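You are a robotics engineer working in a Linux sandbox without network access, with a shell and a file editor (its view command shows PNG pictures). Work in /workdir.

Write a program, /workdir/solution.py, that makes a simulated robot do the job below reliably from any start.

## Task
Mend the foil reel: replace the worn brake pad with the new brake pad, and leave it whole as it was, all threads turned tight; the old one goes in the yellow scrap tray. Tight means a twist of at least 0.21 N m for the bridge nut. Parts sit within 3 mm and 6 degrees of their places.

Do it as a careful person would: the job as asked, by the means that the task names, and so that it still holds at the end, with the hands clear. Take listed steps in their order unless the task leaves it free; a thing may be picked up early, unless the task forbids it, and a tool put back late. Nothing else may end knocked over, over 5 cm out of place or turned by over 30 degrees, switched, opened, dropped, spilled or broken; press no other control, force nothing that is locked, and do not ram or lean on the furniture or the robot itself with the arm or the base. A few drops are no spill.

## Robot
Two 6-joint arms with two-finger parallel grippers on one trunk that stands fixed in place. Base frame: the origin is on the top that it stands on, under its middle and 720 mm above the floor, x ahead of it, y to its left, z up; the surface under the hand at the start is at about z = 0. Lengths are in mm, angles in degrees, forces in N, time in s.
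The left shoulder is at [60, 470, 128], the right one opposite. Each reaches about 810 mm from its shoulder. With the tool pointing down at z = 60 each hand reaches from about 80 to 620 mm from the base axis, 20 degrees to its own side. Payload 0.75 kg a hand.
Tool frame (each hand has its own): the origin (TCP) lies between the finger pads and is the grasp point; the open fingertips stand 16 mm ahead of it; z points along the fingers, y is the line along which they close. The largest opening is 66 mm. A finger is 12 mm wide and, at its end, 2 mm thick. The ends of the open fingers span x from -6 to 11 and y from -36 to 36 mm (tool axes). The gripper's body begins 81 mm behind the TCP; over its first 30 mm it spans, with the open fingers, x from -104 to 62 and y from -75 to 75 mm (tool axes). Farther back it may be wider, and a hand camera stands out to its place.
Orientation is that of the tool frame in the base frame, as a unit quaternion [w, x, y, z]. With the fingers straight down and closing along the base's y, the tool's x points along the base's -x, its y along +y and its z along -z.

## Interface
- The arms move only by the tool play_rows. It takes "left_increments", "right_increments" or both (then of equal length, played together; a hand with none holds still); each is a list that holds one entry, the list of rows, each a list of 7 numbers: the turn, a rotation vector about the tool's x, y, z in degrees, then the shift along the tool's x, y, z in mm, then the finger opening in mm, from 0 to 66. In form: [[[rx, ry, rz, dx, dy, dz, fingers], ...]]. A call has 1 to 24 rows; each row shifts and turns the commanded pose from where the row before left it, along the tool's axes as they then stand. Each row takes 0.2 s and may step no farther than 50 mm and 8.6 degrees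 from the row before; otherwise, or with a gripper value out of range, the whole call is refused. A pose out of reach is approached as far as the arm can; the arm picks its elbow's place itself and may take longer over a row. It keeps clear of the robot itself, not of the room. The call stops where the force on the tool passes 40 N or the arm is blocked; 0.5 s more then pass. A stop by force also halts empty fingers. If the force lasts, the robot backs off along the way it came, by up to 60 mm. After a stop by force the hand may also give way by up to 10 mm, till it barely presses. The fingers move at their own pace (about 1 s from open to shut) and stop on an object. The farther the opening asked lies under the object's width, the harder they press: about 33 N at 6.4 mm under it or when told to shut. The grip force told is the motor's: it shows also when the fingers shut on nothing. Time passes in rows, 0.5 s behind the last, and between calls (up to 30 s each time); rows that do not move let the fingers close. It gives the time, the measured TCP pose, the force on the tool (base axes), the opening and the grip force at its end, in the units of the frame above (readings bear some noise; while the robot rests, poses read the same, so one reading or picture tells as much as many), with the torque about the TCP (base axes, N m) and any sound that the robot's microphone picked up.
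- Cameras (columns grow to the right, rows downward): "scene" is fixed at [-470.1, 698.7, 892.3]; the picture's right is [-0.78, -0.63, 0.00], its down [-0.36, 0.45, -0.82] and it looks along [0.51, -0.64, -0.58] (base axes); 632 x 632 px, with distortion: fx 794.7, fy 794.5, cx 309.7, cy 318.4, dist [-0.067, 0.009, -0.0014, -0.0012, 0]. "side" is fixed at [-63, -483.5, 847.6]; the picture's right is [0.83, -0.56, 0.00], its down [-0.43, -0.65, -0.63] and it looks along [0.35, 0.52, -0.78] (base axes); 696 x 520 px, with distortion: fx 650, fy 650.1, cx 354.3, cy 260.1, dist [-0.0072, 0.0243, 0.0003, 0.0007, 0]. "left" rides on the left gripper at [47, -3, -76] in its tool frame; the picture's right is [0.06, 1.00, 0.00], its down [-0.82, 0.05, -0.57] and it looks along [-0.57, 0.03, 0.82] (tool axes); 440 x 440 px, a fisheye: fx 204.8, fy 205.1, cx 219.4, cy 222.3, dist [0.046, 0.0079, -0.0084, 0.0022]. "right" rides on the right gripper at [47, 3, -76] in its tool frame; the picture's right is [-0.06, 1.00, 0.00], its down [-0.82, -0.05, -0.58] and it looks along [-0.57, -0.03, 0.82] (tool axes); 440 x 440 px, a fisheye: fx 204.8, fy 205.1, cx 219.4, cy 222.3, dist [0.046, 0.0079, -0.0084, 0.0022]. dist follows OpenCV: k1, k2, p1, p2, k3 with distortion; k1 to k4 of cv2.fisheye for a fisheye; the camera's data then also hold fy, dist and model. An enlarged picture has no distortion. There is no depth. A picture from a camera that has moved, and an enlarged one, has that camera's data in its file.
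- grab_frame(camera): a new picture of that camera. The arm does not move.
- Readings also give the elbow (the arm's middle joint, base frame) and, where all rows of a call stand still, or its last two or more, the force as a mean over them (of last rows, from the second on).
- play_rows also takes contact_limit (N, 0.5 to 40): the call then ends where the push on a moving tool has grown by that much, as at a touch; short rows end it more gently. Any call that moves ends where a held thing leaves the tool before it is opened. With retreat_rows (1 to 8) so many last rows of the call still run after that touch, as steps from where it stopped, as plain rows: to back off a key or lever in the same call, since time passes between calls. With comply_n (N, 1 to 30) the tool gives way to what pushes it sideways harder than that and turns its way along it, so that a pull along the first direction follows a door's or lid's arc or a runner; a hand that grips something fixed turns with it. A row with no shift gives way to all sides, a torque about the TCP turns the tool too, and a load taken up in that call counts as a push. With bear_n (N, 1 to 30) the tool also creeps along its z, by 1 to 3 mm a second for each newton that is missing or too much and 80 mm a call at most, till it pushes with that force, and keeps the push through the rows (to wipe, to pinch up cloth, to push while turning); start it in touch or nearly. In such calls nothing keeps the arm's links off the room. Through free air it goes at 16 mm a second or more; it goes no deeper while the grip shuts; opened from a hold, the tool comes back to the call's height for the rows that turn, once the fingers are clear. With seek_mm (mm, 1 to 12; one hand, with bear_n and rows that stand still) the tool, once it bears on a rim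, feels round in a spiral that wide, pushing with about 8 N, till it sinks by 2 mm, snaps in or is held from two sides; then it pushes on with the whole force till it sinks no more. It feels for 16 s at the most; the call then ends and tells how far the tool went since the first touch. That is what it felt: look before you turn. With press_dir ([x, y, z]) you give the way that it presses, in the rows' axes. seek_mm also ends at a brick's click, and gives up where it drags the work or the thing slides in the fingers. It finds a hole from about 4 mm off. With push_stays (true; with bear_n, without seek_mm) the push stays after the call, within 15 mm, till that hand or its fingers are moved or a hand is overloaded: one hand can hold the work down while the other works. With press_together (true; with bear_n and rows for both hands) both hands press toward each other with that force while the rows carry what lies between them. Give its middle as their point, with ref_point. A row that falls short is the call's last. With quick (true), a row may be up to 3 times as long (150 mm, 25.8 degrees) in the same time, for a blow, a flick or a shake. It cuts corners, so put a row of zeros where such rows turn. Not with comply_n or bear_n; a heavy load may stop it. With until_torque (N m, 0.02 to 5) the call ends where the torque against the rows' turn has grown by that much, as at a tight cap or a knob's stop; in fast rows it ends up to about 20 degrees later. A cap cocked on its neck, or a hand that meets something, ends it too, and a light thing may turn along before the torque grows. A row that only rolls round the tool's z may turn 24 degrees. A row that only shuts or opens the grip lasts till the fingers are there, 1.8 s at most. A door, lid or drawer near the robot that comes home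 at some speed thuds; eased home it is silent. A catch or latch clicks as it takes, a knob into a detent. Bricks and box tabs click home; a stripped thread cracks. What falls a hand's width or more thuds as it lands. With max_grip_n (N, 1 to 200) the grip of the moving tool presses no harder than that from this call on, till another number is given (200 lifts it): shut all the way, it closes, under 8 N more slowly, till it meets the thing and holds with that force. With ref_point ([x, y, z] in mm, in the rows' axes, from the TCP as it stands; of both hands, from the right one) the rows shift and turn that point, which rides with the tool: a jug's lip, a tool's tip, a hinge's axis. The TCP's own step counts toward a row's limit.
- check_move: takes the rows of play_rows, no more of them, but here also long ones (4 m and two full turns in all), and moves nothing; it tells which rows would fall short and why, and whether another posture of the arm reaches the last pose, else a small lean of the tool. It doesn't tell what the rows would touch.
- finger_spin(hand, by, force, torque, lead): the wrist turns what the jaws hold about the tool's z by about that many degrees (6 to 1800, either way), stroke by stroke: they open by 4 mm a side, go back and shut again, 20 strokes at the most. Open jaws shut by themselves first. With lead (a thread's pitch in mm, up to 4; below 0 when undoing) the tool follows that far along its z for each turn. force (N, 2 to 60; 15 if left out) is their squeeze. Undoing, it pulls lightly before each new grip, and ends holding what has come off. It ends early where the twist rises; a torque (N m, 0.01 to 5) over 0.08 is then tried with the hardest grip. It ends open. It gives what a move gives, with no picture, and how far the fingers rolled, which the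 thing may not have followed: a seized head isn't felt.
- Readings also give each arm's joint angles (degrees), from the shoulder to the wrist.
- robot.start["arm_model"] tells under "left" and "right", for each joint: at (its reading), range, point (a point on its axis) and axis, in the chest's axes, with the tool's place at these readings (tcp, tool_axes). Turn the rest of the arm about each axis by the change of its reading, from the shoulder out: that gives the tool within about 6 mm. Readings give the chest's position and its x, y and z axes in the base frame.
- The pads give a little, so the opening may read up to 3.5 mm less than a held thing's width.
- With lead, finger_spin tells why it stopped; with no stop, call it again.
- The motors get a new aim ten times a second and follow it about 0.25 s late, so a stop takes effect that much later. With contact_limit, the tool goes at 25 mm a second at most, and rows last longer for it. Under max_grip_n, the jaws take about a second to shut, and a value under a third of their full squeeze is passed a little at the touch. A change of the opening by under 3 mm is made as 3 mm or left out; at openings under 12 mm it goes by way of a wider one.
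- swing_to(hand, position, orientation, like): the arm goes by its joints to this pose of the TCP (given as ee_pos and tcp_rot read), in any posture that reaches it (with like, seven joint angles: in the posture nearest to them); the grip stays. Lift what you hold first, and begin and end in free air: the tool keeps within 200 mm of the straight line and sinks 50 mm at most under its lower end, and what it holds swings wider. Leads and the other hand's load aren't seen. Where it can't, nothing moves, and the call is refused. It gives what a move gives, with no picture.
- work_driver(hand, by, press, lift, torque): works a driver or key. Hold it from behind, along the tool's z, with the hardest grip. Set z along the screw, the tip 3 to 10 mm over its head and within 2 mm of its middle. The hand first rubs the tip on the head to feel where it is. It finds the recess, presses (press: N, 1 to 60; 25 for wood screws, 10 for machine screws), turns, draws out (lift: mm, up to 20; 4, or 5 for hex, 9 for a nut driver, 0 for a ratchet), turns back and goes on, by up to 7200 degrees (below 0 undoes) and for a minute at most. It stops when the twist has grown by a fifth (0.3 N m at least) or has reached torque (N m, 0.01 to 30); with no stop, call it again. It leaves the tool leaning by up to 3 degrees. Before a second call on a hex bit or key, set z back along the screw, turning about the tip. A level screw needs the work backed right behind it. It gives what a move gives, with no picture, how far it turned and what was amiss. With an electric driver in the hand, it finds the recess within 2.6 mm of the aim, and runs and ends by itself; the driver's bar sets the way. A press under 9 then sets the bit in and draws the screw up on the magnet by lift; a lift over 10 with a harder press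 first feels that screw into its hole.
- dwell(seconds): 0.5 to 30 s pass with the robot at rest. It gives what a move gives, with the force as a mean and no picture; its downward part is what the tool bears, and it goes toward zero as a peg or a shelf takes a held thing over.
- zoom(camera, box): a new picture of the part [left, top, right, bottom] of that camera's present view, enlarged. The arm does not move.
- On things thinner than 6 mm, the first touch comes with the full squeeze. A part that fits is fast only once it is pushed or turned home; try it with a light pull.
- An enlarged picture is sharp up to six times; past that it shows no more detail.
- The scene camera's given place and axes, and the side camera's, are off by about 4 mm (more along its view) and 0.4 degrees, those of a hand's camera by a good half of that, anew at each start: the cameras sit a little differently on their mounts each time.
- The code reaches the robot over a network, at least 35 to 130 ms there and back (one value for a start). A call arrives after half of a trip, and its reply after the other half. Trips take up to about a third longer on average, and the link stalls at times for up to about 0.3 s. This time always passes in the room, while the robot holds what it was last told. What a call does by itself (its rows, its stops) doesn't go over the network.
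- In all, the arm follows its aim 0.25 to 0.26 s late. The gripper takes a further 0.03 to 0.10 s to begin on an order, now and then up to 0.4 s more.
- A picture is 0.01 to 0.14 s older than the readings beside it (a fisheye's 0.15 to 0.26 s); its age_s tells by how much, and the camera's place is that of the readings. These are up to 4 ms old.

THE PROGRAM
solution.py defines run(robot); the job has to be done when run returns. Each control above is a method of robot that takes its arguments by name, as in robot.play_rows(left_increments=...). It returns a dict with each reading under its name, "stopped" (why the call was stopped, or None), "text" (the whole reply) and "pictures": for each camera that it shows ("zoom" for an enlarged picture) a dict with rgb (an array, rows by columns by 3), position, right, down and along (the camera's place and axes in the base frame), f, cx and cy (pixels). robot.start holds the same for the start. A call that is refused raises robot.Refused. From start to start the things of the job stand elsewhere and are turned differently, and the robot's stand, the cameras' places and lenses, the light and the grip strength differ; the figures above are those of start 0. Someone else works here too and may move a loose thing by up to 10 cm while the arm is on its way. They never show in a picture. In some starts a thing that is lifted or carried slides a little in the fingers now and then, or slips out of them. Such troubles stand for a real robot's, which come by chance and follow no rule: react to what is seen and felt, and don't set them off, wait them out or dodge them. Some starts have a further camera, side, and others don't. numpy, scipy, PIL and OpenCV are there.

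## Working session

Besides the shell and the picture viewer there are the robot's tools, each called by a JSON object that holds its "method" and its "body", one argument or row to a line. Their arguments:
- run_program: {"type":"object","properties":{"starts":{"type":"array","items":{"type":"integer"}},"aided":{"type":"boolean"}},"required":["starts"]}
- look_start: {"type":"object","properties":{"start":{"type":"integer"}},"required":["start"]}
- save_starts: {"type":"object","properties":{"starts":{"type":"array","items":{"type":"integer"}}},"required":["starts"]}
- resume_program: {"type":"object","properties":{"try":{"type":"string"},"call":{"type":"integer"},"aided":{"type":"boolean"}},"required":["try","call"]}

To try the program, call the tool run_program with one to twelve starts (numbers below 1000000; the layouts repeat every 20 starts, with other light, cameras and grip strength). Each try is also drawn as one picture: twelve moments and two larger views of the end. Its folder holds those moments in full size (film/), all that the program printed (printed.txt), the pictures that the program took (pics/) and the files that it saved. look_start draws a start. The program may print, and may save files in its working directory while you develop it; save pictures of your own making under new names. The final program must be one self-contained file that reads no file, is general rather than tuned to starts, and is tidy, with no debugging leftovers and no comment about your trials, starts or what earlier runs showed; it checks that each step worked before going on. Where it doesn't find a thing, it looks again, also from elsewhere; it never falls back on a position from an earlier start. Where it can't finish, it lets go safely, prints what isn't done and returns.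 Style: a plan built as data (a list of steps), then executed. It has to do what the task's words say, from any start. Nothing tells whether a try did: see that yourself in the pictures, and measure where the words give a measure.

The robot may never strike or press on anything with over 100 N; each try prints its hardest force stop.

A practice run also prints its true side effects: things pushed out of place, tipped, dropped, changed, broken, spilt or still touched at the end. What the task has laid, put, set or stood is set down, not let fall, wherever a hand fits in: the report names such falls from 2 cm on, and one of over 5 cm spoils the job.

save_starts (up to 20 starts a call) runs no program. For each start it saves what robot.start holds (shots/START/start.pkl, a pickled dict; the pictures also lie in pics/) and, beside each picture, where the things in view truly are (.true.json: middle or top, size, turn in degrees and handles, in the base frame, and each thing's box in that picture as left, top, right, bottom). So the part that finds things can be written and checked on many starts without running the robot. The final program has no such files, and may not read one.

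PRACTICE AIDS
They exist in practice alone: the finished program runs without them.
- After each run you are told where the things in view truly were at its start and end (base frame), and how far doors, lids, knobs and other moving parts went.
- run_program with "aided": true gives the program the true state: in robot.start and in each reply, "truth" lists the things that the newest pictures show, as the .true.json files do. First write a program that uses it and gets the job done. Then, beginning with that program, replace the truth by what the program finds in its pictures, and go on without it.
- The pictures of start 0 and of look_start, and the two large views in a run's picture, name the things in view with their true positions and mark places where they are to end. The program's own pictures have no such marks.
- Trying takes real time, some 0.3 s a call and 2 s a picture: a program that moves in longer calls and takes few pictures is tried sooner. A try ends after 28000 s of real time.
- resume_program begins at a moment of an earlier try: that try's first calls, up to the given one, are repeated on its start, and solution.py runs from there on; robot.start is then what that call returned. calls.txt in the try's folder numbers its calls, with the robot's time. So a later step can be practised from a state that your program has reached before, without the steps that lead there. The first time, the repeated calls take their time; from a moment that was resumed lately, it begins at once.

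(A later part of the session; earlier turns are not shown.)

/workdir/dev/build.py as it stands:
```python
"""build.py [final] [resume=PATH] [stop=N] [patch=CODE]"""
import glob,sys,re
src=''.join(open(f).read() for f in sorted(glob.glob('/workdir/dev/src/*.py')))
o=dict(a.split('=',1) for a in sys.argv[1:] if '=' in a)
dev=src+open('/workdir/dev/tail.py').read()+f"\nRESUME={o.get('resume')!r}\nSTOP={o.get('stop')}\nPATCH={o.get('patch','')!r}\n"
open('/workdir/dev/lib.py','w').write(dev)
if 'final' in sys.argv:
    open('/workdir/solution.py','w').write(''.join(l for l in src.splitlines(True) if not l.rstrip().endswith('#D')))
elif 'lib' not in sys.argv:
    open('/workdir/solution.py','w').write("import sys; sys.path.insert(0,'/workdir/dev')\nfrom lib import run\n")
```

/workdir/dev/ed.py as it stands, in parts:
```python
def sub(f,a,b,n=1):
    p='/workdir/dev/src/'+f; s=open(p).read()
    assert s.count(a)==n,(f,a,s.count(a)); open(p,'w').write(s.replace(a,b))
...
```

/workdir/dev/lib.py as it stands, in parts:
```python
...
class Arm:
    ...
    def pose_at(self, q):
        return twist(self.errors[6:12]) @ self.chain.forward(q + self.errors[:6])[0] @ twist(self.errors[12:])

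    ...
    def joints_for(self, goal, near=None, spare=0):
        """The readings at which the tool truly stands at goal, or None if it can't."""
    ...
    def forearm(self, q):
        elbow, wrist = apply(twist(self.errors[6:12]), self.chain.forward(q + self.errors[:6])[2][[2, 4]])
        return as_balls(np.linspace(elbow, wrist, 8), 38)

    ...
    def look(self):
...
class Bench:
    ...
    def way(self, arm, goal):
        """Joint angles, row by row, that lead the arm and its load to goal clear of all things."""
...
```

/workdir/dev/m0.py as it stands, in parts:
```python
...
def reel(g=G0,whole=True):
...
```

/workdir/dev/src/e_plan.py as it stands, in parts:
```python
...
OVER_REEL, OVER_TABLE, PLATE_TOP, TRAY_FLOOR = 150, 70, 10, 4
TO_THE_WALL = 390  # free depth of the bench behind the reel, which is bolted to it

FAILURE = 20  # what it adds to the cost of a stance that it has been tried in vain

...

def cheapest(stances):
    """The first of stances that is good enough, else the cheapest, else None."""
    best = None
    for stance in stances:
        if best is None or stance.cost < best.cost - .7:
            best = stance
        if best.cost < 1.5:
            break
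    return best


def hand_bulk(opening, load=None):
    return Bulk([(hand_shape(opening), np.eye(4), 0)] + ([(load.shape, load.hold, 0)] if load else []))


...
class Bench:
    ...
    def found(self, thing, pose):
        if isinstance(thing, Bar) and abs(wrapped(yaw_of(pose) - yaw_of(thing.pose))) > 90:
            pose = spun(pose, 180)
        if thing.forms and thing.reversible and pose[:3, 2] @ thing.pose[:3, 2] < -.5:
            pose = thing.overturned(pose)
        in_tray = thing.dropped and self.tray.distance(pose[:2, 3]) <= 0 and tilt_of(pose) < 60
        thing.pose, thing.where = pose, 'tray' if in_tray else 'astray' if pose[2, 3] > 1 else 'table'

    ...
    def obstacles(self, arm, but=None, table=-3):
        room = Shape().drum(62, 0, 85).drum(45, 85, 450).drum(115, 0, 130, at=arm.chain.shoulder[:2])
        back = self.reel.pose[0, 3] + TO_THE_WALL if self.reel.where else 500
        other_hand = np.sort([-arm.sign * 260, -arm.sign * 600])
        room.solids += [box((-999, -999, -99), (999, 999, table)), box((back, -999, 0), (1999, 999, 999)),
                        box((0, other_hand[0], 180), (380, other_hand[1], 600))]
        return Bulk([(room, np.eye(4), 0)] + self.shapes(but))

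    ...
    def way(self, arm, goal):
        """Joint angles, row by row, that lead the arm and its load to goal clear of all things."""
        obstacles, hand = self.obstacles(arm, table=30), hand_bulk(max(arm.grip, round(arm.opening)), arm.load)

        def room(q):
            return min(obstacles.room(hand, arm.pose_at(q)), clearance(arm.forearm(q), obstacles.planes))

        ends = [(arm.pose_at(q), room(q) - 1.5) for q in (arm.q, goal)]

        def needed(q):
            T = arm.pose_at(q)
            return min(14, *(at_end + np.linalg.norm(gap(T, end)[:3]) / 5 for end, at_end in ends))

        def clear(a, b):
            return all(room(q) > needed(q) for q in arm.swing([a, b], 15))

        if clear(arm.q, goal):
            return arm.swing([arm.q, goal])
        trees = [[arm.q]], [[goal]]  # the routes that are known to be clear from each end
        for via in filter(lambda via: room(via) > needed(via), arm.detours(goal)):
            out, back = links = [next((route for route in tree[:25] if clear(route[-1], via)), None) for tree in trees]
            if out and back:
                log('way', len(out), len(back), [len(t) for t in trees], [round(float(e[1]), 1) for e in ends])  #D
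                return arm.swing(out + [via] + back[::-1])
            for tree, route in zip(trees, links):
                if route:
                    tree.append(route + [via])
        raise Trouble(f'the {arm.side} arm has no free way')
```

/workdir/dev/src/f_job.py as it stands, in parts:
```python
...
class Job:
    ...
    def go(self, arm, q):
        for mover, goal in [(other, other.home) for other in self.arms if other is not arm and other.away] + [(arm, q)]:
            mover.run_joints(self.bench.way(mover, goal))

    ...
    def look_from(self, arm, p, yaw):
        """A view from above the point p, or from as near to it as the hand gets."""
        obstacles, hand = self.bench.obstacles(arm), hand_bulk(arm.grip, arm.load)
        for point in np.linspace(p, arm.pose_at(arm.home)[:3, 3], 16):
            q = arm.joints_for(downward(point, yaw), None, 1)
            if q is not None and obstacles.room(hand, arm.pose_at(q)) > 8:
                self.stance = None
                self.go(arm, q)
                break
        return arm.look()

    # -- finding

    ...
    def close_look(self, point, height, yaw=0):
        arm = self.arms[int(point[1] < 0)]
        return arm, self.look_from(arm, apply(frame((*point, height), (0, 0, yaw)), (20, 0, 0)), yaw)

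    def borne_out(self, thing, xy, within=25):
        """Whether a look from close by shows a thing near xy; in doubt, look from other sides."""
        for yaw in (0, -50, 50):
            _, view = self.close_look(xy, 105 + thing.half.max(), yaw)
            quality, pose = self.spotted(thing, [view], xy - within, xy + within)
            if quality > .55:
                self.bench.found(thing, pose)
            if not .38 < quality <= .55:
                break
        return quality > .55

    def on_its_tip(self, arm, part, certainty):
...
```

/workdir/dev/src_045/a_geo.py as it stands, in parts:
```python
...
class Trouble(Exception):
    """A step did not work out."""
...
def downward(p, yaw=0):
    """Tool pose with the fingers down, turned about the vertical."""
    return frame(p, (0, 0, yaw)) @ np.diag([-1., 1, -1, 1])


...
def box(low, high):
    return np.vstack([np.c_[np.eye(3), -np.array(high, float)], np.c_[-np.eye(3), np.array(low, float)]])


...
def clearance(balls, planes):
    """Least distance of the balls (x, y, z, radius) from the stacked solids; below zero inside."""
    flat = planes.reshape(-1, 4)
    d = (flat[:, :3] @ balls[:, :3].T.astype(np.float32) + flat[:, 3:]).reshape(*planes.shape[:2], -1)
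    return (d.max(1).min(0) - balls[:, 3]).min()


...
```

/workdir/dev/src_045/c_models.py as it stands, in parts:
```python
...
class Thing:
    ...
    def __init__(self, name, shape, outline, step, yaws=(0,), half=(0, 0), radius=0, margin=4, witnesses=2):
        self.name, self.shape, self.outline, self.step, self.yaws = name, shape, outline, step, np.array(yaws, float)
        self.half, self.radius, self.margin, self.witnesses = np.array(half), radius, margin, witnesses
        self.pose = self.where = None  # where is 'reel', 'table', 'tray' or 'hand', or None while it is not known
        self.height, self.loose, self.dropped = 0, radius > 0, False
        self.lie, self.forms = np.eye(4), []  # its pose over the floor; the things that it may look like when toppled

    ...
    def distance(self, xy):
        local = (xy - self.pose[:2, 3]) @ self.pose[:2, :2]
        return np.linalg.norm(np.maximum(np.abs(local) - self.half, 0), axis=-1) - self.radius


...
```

View /workdir/pics/m.png

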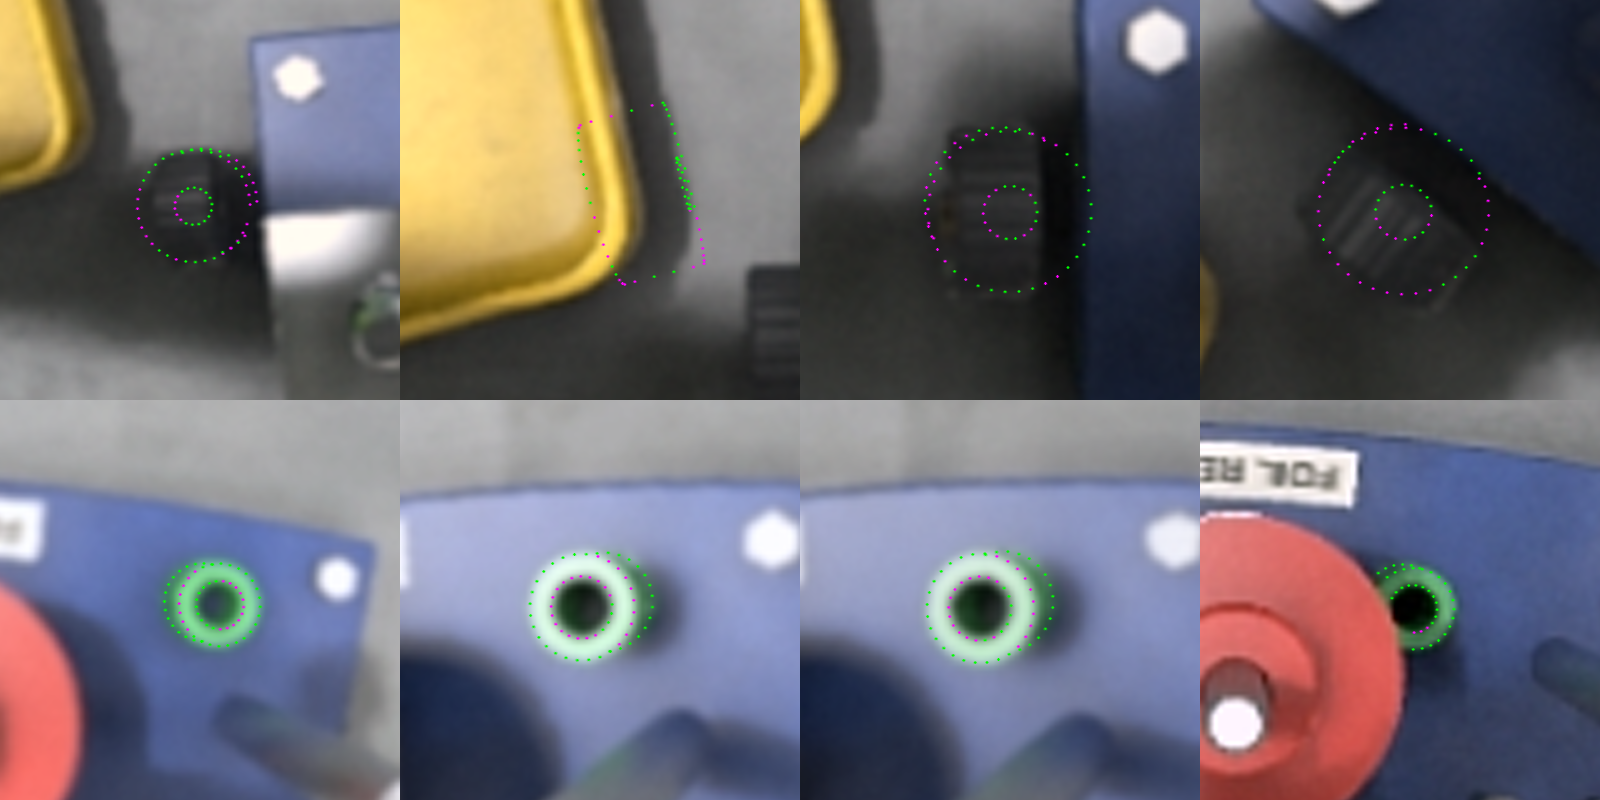

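```bash
cd /workdir/dev; python - <<'E'
from ed import *
sub('c_models.py',"""        self.lie, self.forms = np.eye(4), []  #""","""        self.sure = .38 if name == 'spring' else .55  # the fit that settles it; nothing else is green
        self.lie, self.forms = np.eye(4), []  #""")
sub('f_job.py',"""            if quality > .55:
                self.bench.found(thing, pose)
            if not .38 < quality <= .55:
                break
        return quality > .55
""","""            if quality > thing.sure:
                self.bench.found(thing, pose)
            if not .7 * thing.sure < quality <= thing.sure:
                break
        return quality > thing.sure
""")
sub('f_job.py',"""        arm = self.arms[int(point[1] < 0)]
        return arm,""","""        arm = self.arms[int(point[1] < 0)]
        height = max(height, OVER_REEL + 20) if self.bench.reel.distance(point) < 25 else height
        return arm,""")
sub('f_job.py',"""        obstacles, hand = self.bench.obstacles(arm), hand_bulk(arm.grip, arm.load)
        for point in np.linspace(p, arm.pose_at(arm.home)[:3, 3], 16):
            q = arm.joints_for(downward(point, yaw), None, 1)
            if q is not None and obstacles.room(hand, arm.pose_at(q)) > 8:
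                self.stance = None
                self.go(arm, q)
                break
        return arm.look()
""","""        obstacles, hand = self.bench.obstacles(arm), hand_bulk(arm.grip, arm.load)
        for point in np.linspace(p, arm.pose_at(arm.home)[:3, 3], 16):
            q = arm.joints_for(downward(point, yaw), None, 1)
            if q is not None and obstacles.room_at(arm, hand, q) > 8:
                self.stance = None
                with contextlib.suppress(NoWay):
                    self.go(arm, q)
                    break
        return arm.look()
""")
sub('e_plan.py',"""

def cheapest(stances):""","""
    def room_at(self, arm, hand, q):
        \"\"\"The distance that is left to an arm's hand and forearm at the joint angles q.\"\"\"
        return min(self.room(hand, arm.pose_at(q)), clearance(arm.forearm(q), self.planes))


def cheapest(stances):""")
sub('e_plan.py',"""
        def room(q):
            return min(obstacles.room(hand, arm.pose_at(q)), clearance(arm.forearm(q), obstacles.planes))

        ends""","""        room = functools.partial(obstacles.room_at, arm, hand)
        ends""")
sub('e_plan.py',"raise Trouble(f'the {arm.side} arm has no free way')","raise NoWay(f'the {arm.side} arm has no free way')")
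sub('e_plan.py',"""        other_hand = np.sort([-arm.sign * 260, -arm.sign * 600])
        room.solids += [box((-999, -999, -99), (999, 999, table)), box((back, -999, 0), (1999, 999, 999)),
                        box((0, other_hand[0], 180), (380, other_hand[1], 600))]
""","""        other_hand, beside = np.sort(arm.sign * np.array([(-260, -600), (TO_THE_SIDE, 999)]))
        room.solids += [box((-999, -999, -99), (999, 999, table)), box((back, -999, 0), (1999, 999, 999)),
                        box((0, other_hand[0], 180), (380, other_hand[1], 600)),
                        box((-999, beside[0], 0), (999, beside[1], 999))]
""")
sub('e_plan.py',"""TO_THE_WALL = 390  # free depth of the bench behind the reel, which is bolted to it
""","""TO_THE_WALL = 390  # free depth of the bench behind the reel, which is bolted to it
TO_THE_SIDE = 595  # free width to each side of the robot
""")
E
grep -n "class Trouble" -B3 -A12 src/a_geo.py; sed -n 1,30p src/a_geo.py; cat tp.py
```

```text
16-from scipy.spatial.transform import Rotation
17-
18-
19:class Trouble(Exception):
20-    """A step did not work out."""
21-
22-
23-class Impasse(Trouble):
24-    """A thing can't be seen or reached as matters stand."""
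25-
26-
27-# ---------------------------------------------------------------- geometry (mm, degrees)
28-
29-def rot(v):
30-    return cv2.Rodrigues(np.radians(np.asarray(v, float)))[0]
31-
"""Mend the foil reel: take it apart, change the brake pad, put it together and tighten the bridge nuts.

Things are found by fitting their edges to the pictures. The arms' readings are some millimetres and degrees
off, so each arm learns its errors from how the reel's fixed stand looks to its hand camera. Grips, resting
places and ways are planned from what has been seen. The steps are listed in PLAN, at the end of the file.
"""
import collections
import contextlib
import functools
import itertools
import time

import cv2
import numpy as np
from scipy.spatial import ConvexHull
from scipy.spatial.transform import Rotation


class Trouble(Exception):
    """A step did not work out."""


class Impasse(Trouble):
    """A thing can't be seen or reached as matters stand."""


# ---------------------------------------------------------------- geometry (mm, degrees)

def rot(v):
    return cv2.Rodrigues(np.radians(np.asarray(v, float)))[0]
# offline planner test on the true layouts
from lf import *
import lib,time
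class R: Refused=KeyError
def setup(s):
    r=R(); r.start=start(s); d=truth(s); job=Job(r); b=job.bench
    for th,n in ((b.reel,'bridge bar'),(b.leaflet,'leaflet'),(b.tray,'yellow scrap tray'),(b.parts['new pad'],'new brake pad')):
        th.pose,th.where=tpose(d[n]),'table'
    for p in b.parts.values():
        if p.name!='new pad': p.pose,p.where=b.seat(p),'reel'
    for a in job.arms: a.q=a.home.copy()
    return job
def go(job,arm,q):
    n=0
    for o in job.arms:
        if o is not arm and o.away: n+=len(job.bench.way(o,o.home)); o.q=o.home.copy()
    n+=len(job.bench.way(arm,q)); arm.q=q.copy(); return n
def desc(st): return f'{st.arm.side[0]} c{st.cost:4.1f} yaw{yaw_of(st.tool):5.0f} pitch{np.degrees(np.arcsin(st.tool[2,0])):4.0f} roll{np.degrees(np.arcsin(st.tool[2,1])):3.0f} at({st.place[0,3]:.0f},{st.place[1,3]:.0f},{yaw_of(st.place):.0f})'
def sim(s,job=None,out=print):
    job=job or setup(s); b=job.bench; T0=time.process_time()
    for step in PLAN[1:-1]:
        step=('bring',step[1],'table') if step[0]=='take_off' else step
        t=time.process_time(); part=b.parts[step[1]]; msg=f'{s:2d} {" ".join(step):26s}'
        try:
            if step[0]=='tighten' or (isinstance(part,Nut) and part.where=='reel' and step[2]!='reel'):
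                sw=b.sweep(part); st=sw[-1 if step[0]=='tighten' else 0]; n=go(job,st.arm,st.hover); msg+=f' sweep {10*len(sw)-10} {desc(st)} r{n}'
                if step[0]=='tighten': part.seat[2,3]=NUT_HOME; part.pose=b.seat(part); out(msg+f' {time.process_time()-t:.1f}s'); continue
                part.seat[2,3]=NUT_LOOSE; st=sw[-1]; arm=st.arm; arm.q=st.hover; arm.load,part.where,part.hold=part,'hand',inv(st.tool)@st.place
            goal=step[2]
            while part.where!=goal:
                if part.where!='hand':
                    st=b.fetching(part,goal)
                    arm=st.arm; arm.grip=arm.opening=part.open; n=go(job,arm,st.hover); msg+=f' take {desc(st)} r{n}'
                    arm.load,part.where,part.hold=part,'hand',inv(st.tool)@part.pose
                    if isinstance(part,Bar): lean=min(part.leans_at(part.pose),key=lambda l:np.abs(part.hold_for(l)-part.hold).max()); part.hold=part.hold_for(lean._replace(cant=0)); msg+=f' {tuple(lean)}'
                arm.grip,arm.opening=part.width-9,part.width; where=goal
                where,st=b.setting(arm,part,goal); msg+=' RELAY'*(where!=goal)
                n=go(job,arm,st.hover); msg+=f' | put {desc(st)} r{n}'+(f' cant{untwist(st.place)[4]:.0f} q0 {st.hover[0]:.1f}' if isinstance(part,Bar) else '')
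                arm.load,part.pose,part.where=None,st.place,where; arm.grip=arm.opening=part.open
        except Trouble as e:
            out(msg+' FAIL '+str(e)); return False
        out(msg+f' {time.process_time()-t:.1f}s')
    out(f'{s} total {time.process_time()-T0:.0f}s'); return True
if __name__=='__main__':
    for s in map(int,sys.argv[1:]): sim(s)
```

```bash
cd /workdir/dev; python - <<'E'
from ed import *
sub('a_geo.py','''class Impasse(Trouble):''','''class NoWay(Trouble):
    """An arm can't get past the things in its way."""


class Impasse(Trouble):''')
E
python build.py lib; awk 'length>120 && !/#D$/{print FILENAME": "FNR}' src/*.py; (python tp.py 0 1 3 6 8 11 12 13 14 > /tmp/tp1.txt 2>&1 &) ; python tp.py 2 4 5 7 9 10 15 > /tmp/tp2.txt 2>&1; sleep 5; grep -hE "FAIL|total|Error" /tmp/tp1.txt /tmp/tp2.txt
```

```text
0 total 12s
1 total 14s
3 total 12s
6 total 8s
8 total 14s
11 total 12s
12 total 10s
13 total 10s
14 total 10s
2 total 21s
4 total 9s
5 total 12s
7 total 10s
9 total 8s
10 total 14s
15 total 21s
```

```bash
cd /workdir; for d in runs/0[34]*_start*; do f=$d/printed.txt; [ -f $f ] || continue; if grep -qE "left the tool|left the fingers" $f; then echo "== $d"; grep -vE "TEST|test " $f | cut -c1-170 | head -12; fi; done 2>/dev/null | head -150
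```

```text
== runs/030_start142
(36, 0, 0) 0 [0.5, 0.1, -5.0] [362.0 318.7 69.4 -0.0 -0.1 -119.5] T[([353.0, 320.0, 74.0], 151.0, 0)]
(36, 0, 0) 1 [1.2, -0.7, -3.8] [362.6 317.8 70.7 0.1 -0.4 -119.5] T[([353.0, 320.0, 75.0], 151.0, 0)]
(36, 0, 0) 2 [1.4, -0.2, -3.0] [362.4 317.1 71.4 0.0 -0.6 -119.3] T[([353.0, 319.0, 76.0], 151.0, 0)]
(45, 0, 0) 0 [0.6, -0.6, -4.5] [142.9 238.4 68.9 -0.1 -1.0 -59.1] T[([133.0, 241.0, 74.0], -149.0, 1)]
(45, 0, 0) 1 [0.9, -0.7, -3.7] [143.7 237.8 69.6 -0.1 -1.3 -59.1] T[([134.0, 241.0, 74.0], -149.0, 1)]
(45, 0, 0) 2 [0.7, -1.3, -2.4] [144.1 237.6 70.2 -0.1 -1.4 -59.0] T[([134.0, 241.0, 75.0], -149.0, 1)]
(45, 0, 20) 0 [1.0, -0.4, -4.7] [141.5 240.1 70.7 0.3 -0.7 -59.4] T[([132.0, 243.0, 75.0], -149.0, 0)]
(45, 0, 20) 1 [0.8, -2.0, -4.2] [142.3 239.9 71.2 0.3 -1.0 -59.3] T[([133.0, 243.0, 76.0], -149.0, 1)]
(45, 0, 20) 2 [1.1, -1.5, -3.3] [142.6 239.8 71.6 0.3 -1.1 -59.3] T[([133.0, 242.0, 76.0], -149.0, 1)]
(45, 0, 35) 0 [0.8, -1.4, -4.3] [142.6 240.7 69.9 0.0 -0.7 -59.4] T[([133.0, 243.0, 75.0], -149.0, 0)]
(45, 0, 35) 1 [0.8, -0.4, -3.8] [143.3 240.4 70.7 0.0 -0.9 -59.4] T[([134.0, 243.0, 76.0], -149.0, 1)]
(45, 0, 35) 2 [0.5, -1.5, -2.7] [143.8 240.3 70.9 0.0 -1.2 -59.4] T[([134.0, 243.0, 76.0], -149.0, 1)]
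== runs/034_start179
bring bridge bar table: the left arm was stopped in row 5 (left hand): the held thing left the tool
bring bridge bar table: there is no way to bring the bridge bar to the table
bring bridge bar table: there is no way to bring the bridge bar to the table
bring bridge bar table: there is no way to bring the bridge bar to the table
bring bridge bar table: there is no way to bring the bridge bar to the table
bring bridge bar table: there is no way to bring the bridge bar to the table
bring bridge bar table: there is no way to bring the bridge bar to the table
bring bridge bar table: there is no way to bring the bridge bar to the table
Not done: bring bridge bar table; bring spring table; bring flange table; bring foil roll table; bring hub table; bring worn pad tray; bring new pad reel; bring hub reel;
== runs/041_start210
bring foil roll table: the left arm was stopped in row 14 (left hand): the held thing left the tool
bring hub table: the left arm was stopped in row 8 (left hand): the held thing left the tool
bring flange reel: the flange sticks
the left nut is tight at 0.38 N m
the right nut is tight at 0.40 N m
The reel is mended. cpu 61
== runs/042_start231
bring spring table: the left arm was stopped in row 6 (left hand): the held thing left the tool
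bring left nut reel: the left arm was stopped in row 7 (left hand): the held thing left the tool
bring left nut reel: the fingers do not hold the left nut
bring left nut reel: the fingers do not hold the left nut
bring left nut reel: the fingers do not hold the left nut
bring left nut reel: the fingers do not hold the left nut
bring left nut reel: the fingers do not hold the left nut
bring left nut reel: the fingers do not hold the left nut
bring left nut reel: the fingers do not hold the left nut
Not done: bring left nut reel; tighten left nut; bring right nut reel; tighten right nut; rest
== runs/042_start234
bring bridge bar reel: the left arm was stopped in row 7 (left hand): the held thing left the tool
the left nut is tight at 0.40 N m
the right nut is tight at 0.33 N m
The reel is mended.
== runs/042_start238
bring left nut table: the left arm was stopped in row 5 (left hand): the held thing left the tool
bring hub table: the left arm was stopped in row 16 (left hand): the held thing left the tool
bring left nut reel: the left nut is not on its seat
bring left nut reel: the left nut is nowhere to be seen
bring left nut reel: the left nut is nowhere to be seen
bring left nut reel: the left nut is nowhere to be seen
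tighten left nut: the left nut is not on its seat
tighten left nut: the left nut is nowhere to be seen
tighten left nut: the left nut is nowhere to be seen
tighten left nut: the left nut is nowhere to be seen
tighten left nut: the left nut is nowhere to be seen
tighten left nut: the fingers do not hold the left nut
== runs/044_start301
bring bridge bar table: the left arm was stopped in row 23 (left hand): the held thing left the tool
bring spring table: the spring is not where it was
bring spring table: there is no way to bring the spring to the table
bring spring table: there is no way to bring the spring to the table
bring spring table: there is no way to bring the spring to the table
bring spring table: there is no way to bring the spring to the table
The reel is mended. cpu 622
== runs/044_start313
bring foil roll table: the right arm was stopped in row 5 (right hand): the held thing left the tool
The reel is mended. cpu 83
== runs/044_start316
toss left nut 20 45 180 10: the left arm was stopped in row 9 (left hand): the held thing left the tool
the left nut is tight at 0.41 N m
The reel is mended. cpu 35
== runs/045_start321
take_off right nut: the right arm was stopped in row 6 (right hand): the held thing left the tool
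take_off right nut: the fingers do not hold the right nut
take_off right nut: the fingers do not hold the right nut
take_off right nut: the right arm was stopped in row 7 (right hand): the force on the tool passed its limit at 46 N (the readings are from after the stop)
take_off right nut: the right arm cannot reach [155. -41. 171.]
take_off right nut: the right arm cannot reach [155. -41. 171.]
take_off right nut: the right arm cannot reach [155. -41. 171.]
take_off right nut: the right arm cannot reach [155. -41. 171.]
Not done: take_off right nut; bring bridge bar table; take_off spring; bring flange table; bring foil roll table; bring hub table; bring worn pad tray; bring left nut tab
== runs/045_start326
the left nut is nowhere to be seen; it has to wait
take_off right nut: the right arm was stopped in row 6 (right hand): the held thing left the tool
bring left nut table: the right arm fell short
bring left nut table: the left nut is nowhere to be seen
bring left nut table: the left nut is nowhere to be seen
Not done: bring left nut table; bring right nut table; bring spring table; bring new pad reel; bring hub reel; bring foil roll reel; bring flange reel; bring spring reel;
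== runs/045_start330
bring hub reel: the left arm was stopped in row 7 (left hand): the held thing left the tool
bring bridge bar reel: there is no way to bring the bridge bar to the reel
bring bridge bar reel: there is no way to bring the bridge bar to the reel
Not done: bring bridge bar reel; bring left nut reel; tighten left nut; bring right nut reel; tighten right nut; rest
== runs/045_start338
bring worn pad tray: the right arm was stopped in row 11 (right hand): the held thing left the tool
bring spring reel: the spring is nowhere to be seen
bring spring reel: the spring is nowhere to be seen
Not done: bring spring reel; bring bridge bar reel; bring left nut reel; tighten left nut; bring right nut reel; tighten right nut; rest
```

```bash
cd /workdir; grep -B8 -A14 "left the tool" runs/034_start179/log.txt | cut -c1-220 | head -50; grep -B6 -A14 "left the tool" runs/044_start301/log.txt | cut -c1-220 | head -40; for s in 320 323 327 330 334; do echo == $s; grep -A7 "TEST slip ('bridge" runs/045_start$s/log.txt | cut -c1-200; done
```

```text
#223 take bridge bar left 34.92 0 85.39 36.76 [74.2 -1.0 111.6 24.9 38.9 147.1]
#227 learn left [1.5 0.6 0.4 0.0 -0.2 0.1] sup 0.57 n 291
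#229 learn left [-0.0 0.1 0.1 0.0 0.0 -0.0] sup 0.56 n 281
#235 at [-1.2 0.4 -0.2 0.1 0.1 -0.2]
#236 clamp bridge bar 29.90 29.00
#238 load bridge bar [0.1 1.9 -3.9 8.0 -0.7 -1.6] [130.8 -0.9 138.6 8.2 -0.0 -0.7] T[([132.0, -2.0, 141.0], -92.0, 12)] sup 0.46 n 155
#238 put bridge bar table left 1.03 0 [380.0 300.0 0.0 0.0 0.0 0.0] 85.95 [2.3 8.9 117.9 40.9 67.6 70.8]
#238 way 2 1 [4, 4] [-11.8, 40.0]
#239 PRINT bring bridge bar table: the left arm was stopped in row 5 (left hand): the held thing left the tool
#247 learn left [-0.3 0.1 -0.3 0.1 0.1 -0.0] sup 0.54 n 540
#247 tip bridge bar [-0.3 0.1 2.4 1.5 -0.7 0.0] T[([92.0, -11.0, 105.0], -61.0, 10)] sup 0.24 n 123
#247 search bridge bar 4 False 0.50 [103.4 -2.8 7.5 0.0 0.0 30.2] T[([92.0, -11.0, 105.0], -61.0, 10)]
#250 search bridge bar 1 False 0.39 [76.7 -21.8 7.5 0.0 0.0 31.8] T[([92.0, -11.0, 105.0], -61.0, 10)]
#252 search bridge bar 1 False 0.36 [93.4 -34.2 7.5 0.0 0.0 0.6] T[([92.0, -11.0, 105.0], -61.0, 10)]
#252 search bridge bar 4 False 0.53 [127.0 45.5 7.5 0.0 0.0 37.1] T[([92.0, -11.0, 105.0], -61.0, 10)]
#255 search bridge bar 1 False 0.56 [98.7 26.5 7.5 0.0 0.0 27.9] T[([92.0, -11.0, 105.0], -61.0, 10)]
#255 PRINT bring bridge bar table: there is no way to bring the bridge bar to the table
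#255 PRINT bring bridge bar table: there is no way to bring the bridge bar to the table
#255 PRINT bring bridge bar table: there is no way to bring the bridge bar to the table
#255 PRINT bring bridge bar table: there is no way to bring the bridge bar to the table
#255 PRINT bring bridge bar table: there is no way to bring the bridge bar to the table
#255 PRINT bring bridge bar table: there is no way to bring the bridge bar to the table
#255 PRINT bring bridge bar table: there is no way to bring the bridge bar to the table
#227 draw 20 131.47 132.53 [0.6 -0.4 19.9 0.2 -0.1 -0.0] [-0.6 -1.1 20.0 0.4 -0.3 -0.2] [-0.8, 0.5, -5.0] T[([180.0, 49.0, 137.0], -90.0, 0)]
#229 load bridge bar [-0.0 0.0 -0.1 -0.1 -0.0 0.0] [183.6 50.9 149.6 0.3 -0.3 -0.2] T[([180.0, 49.0, 155.0], -90.0, 0)] sup 0.75 n 140
#229 draw 38 149.10 150.03 [0.6 -0.0 37.6 0.2 -0.1 -0.0] [-0.6 -0.7 37.6 0.3 -0.3 -0.2] [0.0, -2.0, -6.1] T[([180.0, 49.0, 155.0], -90.0, 0)]
#231 load bridge bar [-0.0 -0.0 0.0 -0.0 0.0 0.0] [183.1 50.8 151.1 0.3 -0.3 -0.3] T[([179.0, 49.0, 156.0], -90.0, 0)] sup 0.75 n 140
#231 put bridge bar table left 1.87 0 [400.0 340.0 0.0 0.0 0.0 60.0] -30.06 [20.0 5.7 110.8 3.6 62.4 -6.7]
#231 way 2 1 [5, 4] [11.6, 22.0]
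#232 PRINT bring bridge bar table: the left arm was stopped in row 23 (left hand): the held thing left the tool
#237 search bridge bar 4 0.84 [393.9 337.8 0.0 0.0 0.0 60.7] T[([391.0, 335.0, 5.0], -29.0, 0)]
#239 search bridge bar 1 0.82 [393.2 337.5 0.0 0.0 0.0 60.7] T[([391.0, 335.0, 5.0], -29.0, 0)]
#239 ===== 4 ('bring', 'spring', 'table') t 449.70 413.20 cpu 37.04
#239 take spring right 16.79 -40 -40.03 14.00 [72.4 31.6 56.7 13.4 84.0 111.0]
#241 way 1 1 [1, 1] [83.9, 29.2]
#243 learn right [0.0 -0.2 -0.9 -0.2 0.1 -0.0] sup 0.64 n 414
#245 learn right [0.3 -0.2 0.0 -0.0 0.0 -0.1] sup 0.65 n 401
#250 at [0.7 -0.5 -0.4 0.2 0.1 -0.3]
#251 clamp spring 17.30 27.30
#253 load spring [-0.8 0.5 1.2 0.1 0.1 0.0] [183.2 48.3 145.3 -1.0 0.1 -0.6] T[([179.0, 47.0, 153.0], -88.0, 1)] sup 0.65 n 49
#253 put spring table right 9.63 0 [380.0 -280.0 0.0 0.0 0.0 0.0] -40.00 [23.4 10.0 106.2 13.9 68.2 57.2]
#253 way 2 1 [5, 3] [20.7, 11.3]
#256 load spring [0.2 -0.2 -0.6 -0.9 -1.1 -0.0] [381.1 -285.2 71.5 -0.7 -0.8 -0.1] T[([375.0, -287.0, 78.0], -87.0, 0)] sup 0.64 n 49
#259 sink 0.00 3 [0.1 -0.2 0.7 0.1 -0.0 0.6] [1.6, -2.7, 16.0]
== 320
#175 PRINT TEST slip ('bridge bar', 'off') 2 [265.0 -59.0 195.0] T[([195.0, -82.0, 21.0], -85.0, 15)]
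#175 PRINT bring bridge bar table: test slip
#183 learn right [-0.3 0.6 -0.1 -0.1 0.1 0.1] sup 0.73 n 544
#183 tip bridge bar [0.6 0.5 2.5 -1.8 1.2 -0.1] T[([195.0, -82.0, 21.0], -85.0, 15)] sup 0.32 n 131
#185 search bridge bar 1 0.24 [224.8 -115.2 0.0 0.0 0.0 3.5] T[([195.0, -82.0, 21.0], -85.0, 15)]
#185 search bridge bar 4 0.51 [199.5 -71.4 0.0 0.0 0.0 7.6] T[([195.0, -82.0, 21.0], -85.0, 15)]
#187 search bridge bar 1 0.56 [194.8 -70.8 0.0 0.0 0.0 5.5] T[([195.0, -82.0, 21.0], -85.0, 15)]
#187 ===== 4 ('take_off', 'spring') t 184.10 323.00 cpu 45.02
== 323
#158 PRINT TEST slip ('bridge bar', 'off') 0 [271.0 56.0 152.0] T[([193.0, 50.0, 10.0], -76.0, 21)]
#158 PRINT bring bridge bar table: test slip
#166 learn left [-0.8 0.9 0.3 0.2 -0.1 0.0] sup 0.73 n 542
#166 tip bridge bar [0.2 0.2 4.8 -1.5 0.3 -0.2] T[([193.0, 50.0, 10.0], -76.0, 21)] sup 0.36 n 129
#168 search bridge bar 1 0.19 [218.7 35.2 0.0 0.0 0.0 10.1] T[([193.0, 50.0, 10.0], -76.0, 21)]
#168 search bridge bar 4 0.64 [184.5 52.0 0.0 0.0 0.0 14.0] T[([193.0, 50.0, 10.0], -76.0, 21)]
#170 search bridge bar 1 0.74 [183.7 54.8 0.0 0.0 0.0 14.1] T[([193.0, 50.0, 10.0], -76.0, 21)]
#170 ===== 4 ('take_off', 'spring') t 306.40 269.40 cpu 35.77
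== 327
#165 PRINT TEST slip ('bridge bar', 'off') 4 [176.0 104.0 227.0] T[([69.0, 80.0, 5.0], -91.0, 180)]
#165 PRINT bring bridge bar table: test slip
#173 learn left [-1.4 0.1 0.6 0.1 0.1 -0.0] sup 0.75 n 545
#173 tip bridge bar [1.9 0.6 2.4 0.3 1.0 0.1] T[([69.0, 80.0, 5.0], -91.0, 180)] sup 0.32 n 137
#175 search bridge bar 1 0.17 [147.7 59.1 7.5 0.0 0.0 -46.4] T[([69.0, 80.0, 5.0], -91.0, 180)]
#175 search bridge bar 4 0.84 [70.3 81.5 0.0 0.0 0.0 -1.0] T[([69.0, 80.0, 5.0], -91.0, 180)]
#177 search bridge bar 1 0.85 [71.9 82.4 0.0 0.0 0.0 -0.9] T[([69.0, 80.0, 5.0], -91.0, 180)]
#177 ===== 4 ('take_off', 'spring') t 311.60 67.20 cpu 36.91
== 330
#175 PRINT TEST slip ('bridge bar', 'off') 1 [176.0 -71.0 174.0] T[([53.0, -33.0, 5.0], -111.0, 180)]
#175 PRINT bring bridge bar table: test slip
#183 learn right [0.1 -0.6 0.5 -0.2 -0.0 0.1] sup 0.76 n 542
#183 tip bridge bar [0.7 -0.0 3.8 -0.4 0.4 0.1] T[([53.0, -33.0, 5.0], -111.0, 180)] sup 0.41 n 132
#185 search bridge bar 1 0.22 [138.3 -126.5 7.5 0.0 0.0 -11.9] T[([53.0, -33.0, 5.0], -111.0, 180)]
#185 search bridge bar 4 0.69 [54.0 -45.8 0.0 0.0 0.0 -20.9] T[([53.0, -33.0, 5.0], -111.0, 180)]
#187 search bridge bar 1 0.83 [54.3 -45.8 0.0 0.0 0.0 -21.2] T[([53.0, -33.0, 5.0], -111.0, 180)]
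#187 ===== 4 ('take_off', 'spring') t 202.30 339.80 cpu 50.93
== 334
#520 PRINT TEST slip ('bridge bar', 'on') 1.00 [174.0 1.0 142.0] T[([63.0, 6.0, 15.0], -85.0, 90)]
#520 PRINT bring bridge bar reel: test slip
#529 learn right [-0.3 -0.5 -0.2 -0.1 0.1 0.0] sup 0.70 n 543
#529 tip bridge bar [1.0 1.1 2.3 0.3 -0.1 0.1] T[([63.0, 6.0, 15.0], -85.0, 90)] sup 0.37 n 133
#531 search bridge bar 1 0.23 [151.6 0.8 7.5 0.0 0.0 -68.2] T[([63.0, 6.0, 15.0], -85.0, 90)]
#531 search bridge bar 4 0.46 [59.3 3.8 0.0 0.0 0.0 5.1] T[([63.0, 6.0, 15.0], -85.0, 90)]
#534 search bridge bar 1 0.28 [54.7 18.1 0.0 0.0 0.0 -1.7] T[([63.0, 6.0, 15.0], -85.0, 90)]
#534 search bridge bar 4 0.42 [57.8 24.1 0.0 0.0 0.0 6.1] T[([63.0, 6.0, 15.0], -85.0, 90)]
```

```bash
cd /workdir; sed -n 120,200p dev/tail.py | grep -n "def scenario" -A14; python dev/build.py; cat solution.py | head -20; rm -rf dev/src_046; cp -r dev/src dev/src_046
```

```text
28:def scenario():
29-    s = int(os.getcwd().split('start')[-1]); kind = DEV['kind'] = SCEN.get(s)
30-    log('scenario', s, kind)
31-    if not kind: return PLAN
32-    if kind[0] == 'slips':
33-        SLIPS.update({(n, ph): k for n, ph, k in kind[1:]}); DEV['kind'] = None
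34-        return PLAN
35-    if kind[0] == 'flip':
36-        n = kind[1]
37-        return [('survey',), ('bring', n, 'table'), ('believe_overturned', n), ('bring', n, 'table'), ('bring', n, 'reel'), ('tighten', n), ('rest',)]
38-    if kind[0] == 'drop':
39-        n = kind[1]; plan = [('survey',), ('bring', n, 'table')]
40-        for a in kind[2:]: plan += [('toss', n, a), ('bring', n, 'table')]
41-        return plan + [('bring', n, 'reel'), ('tighten', n), ('rest',)]
42-    if kind[0] == 'topple':
import sys; sys.path.insert(0,'/workdir/dev')
from lib import run
```

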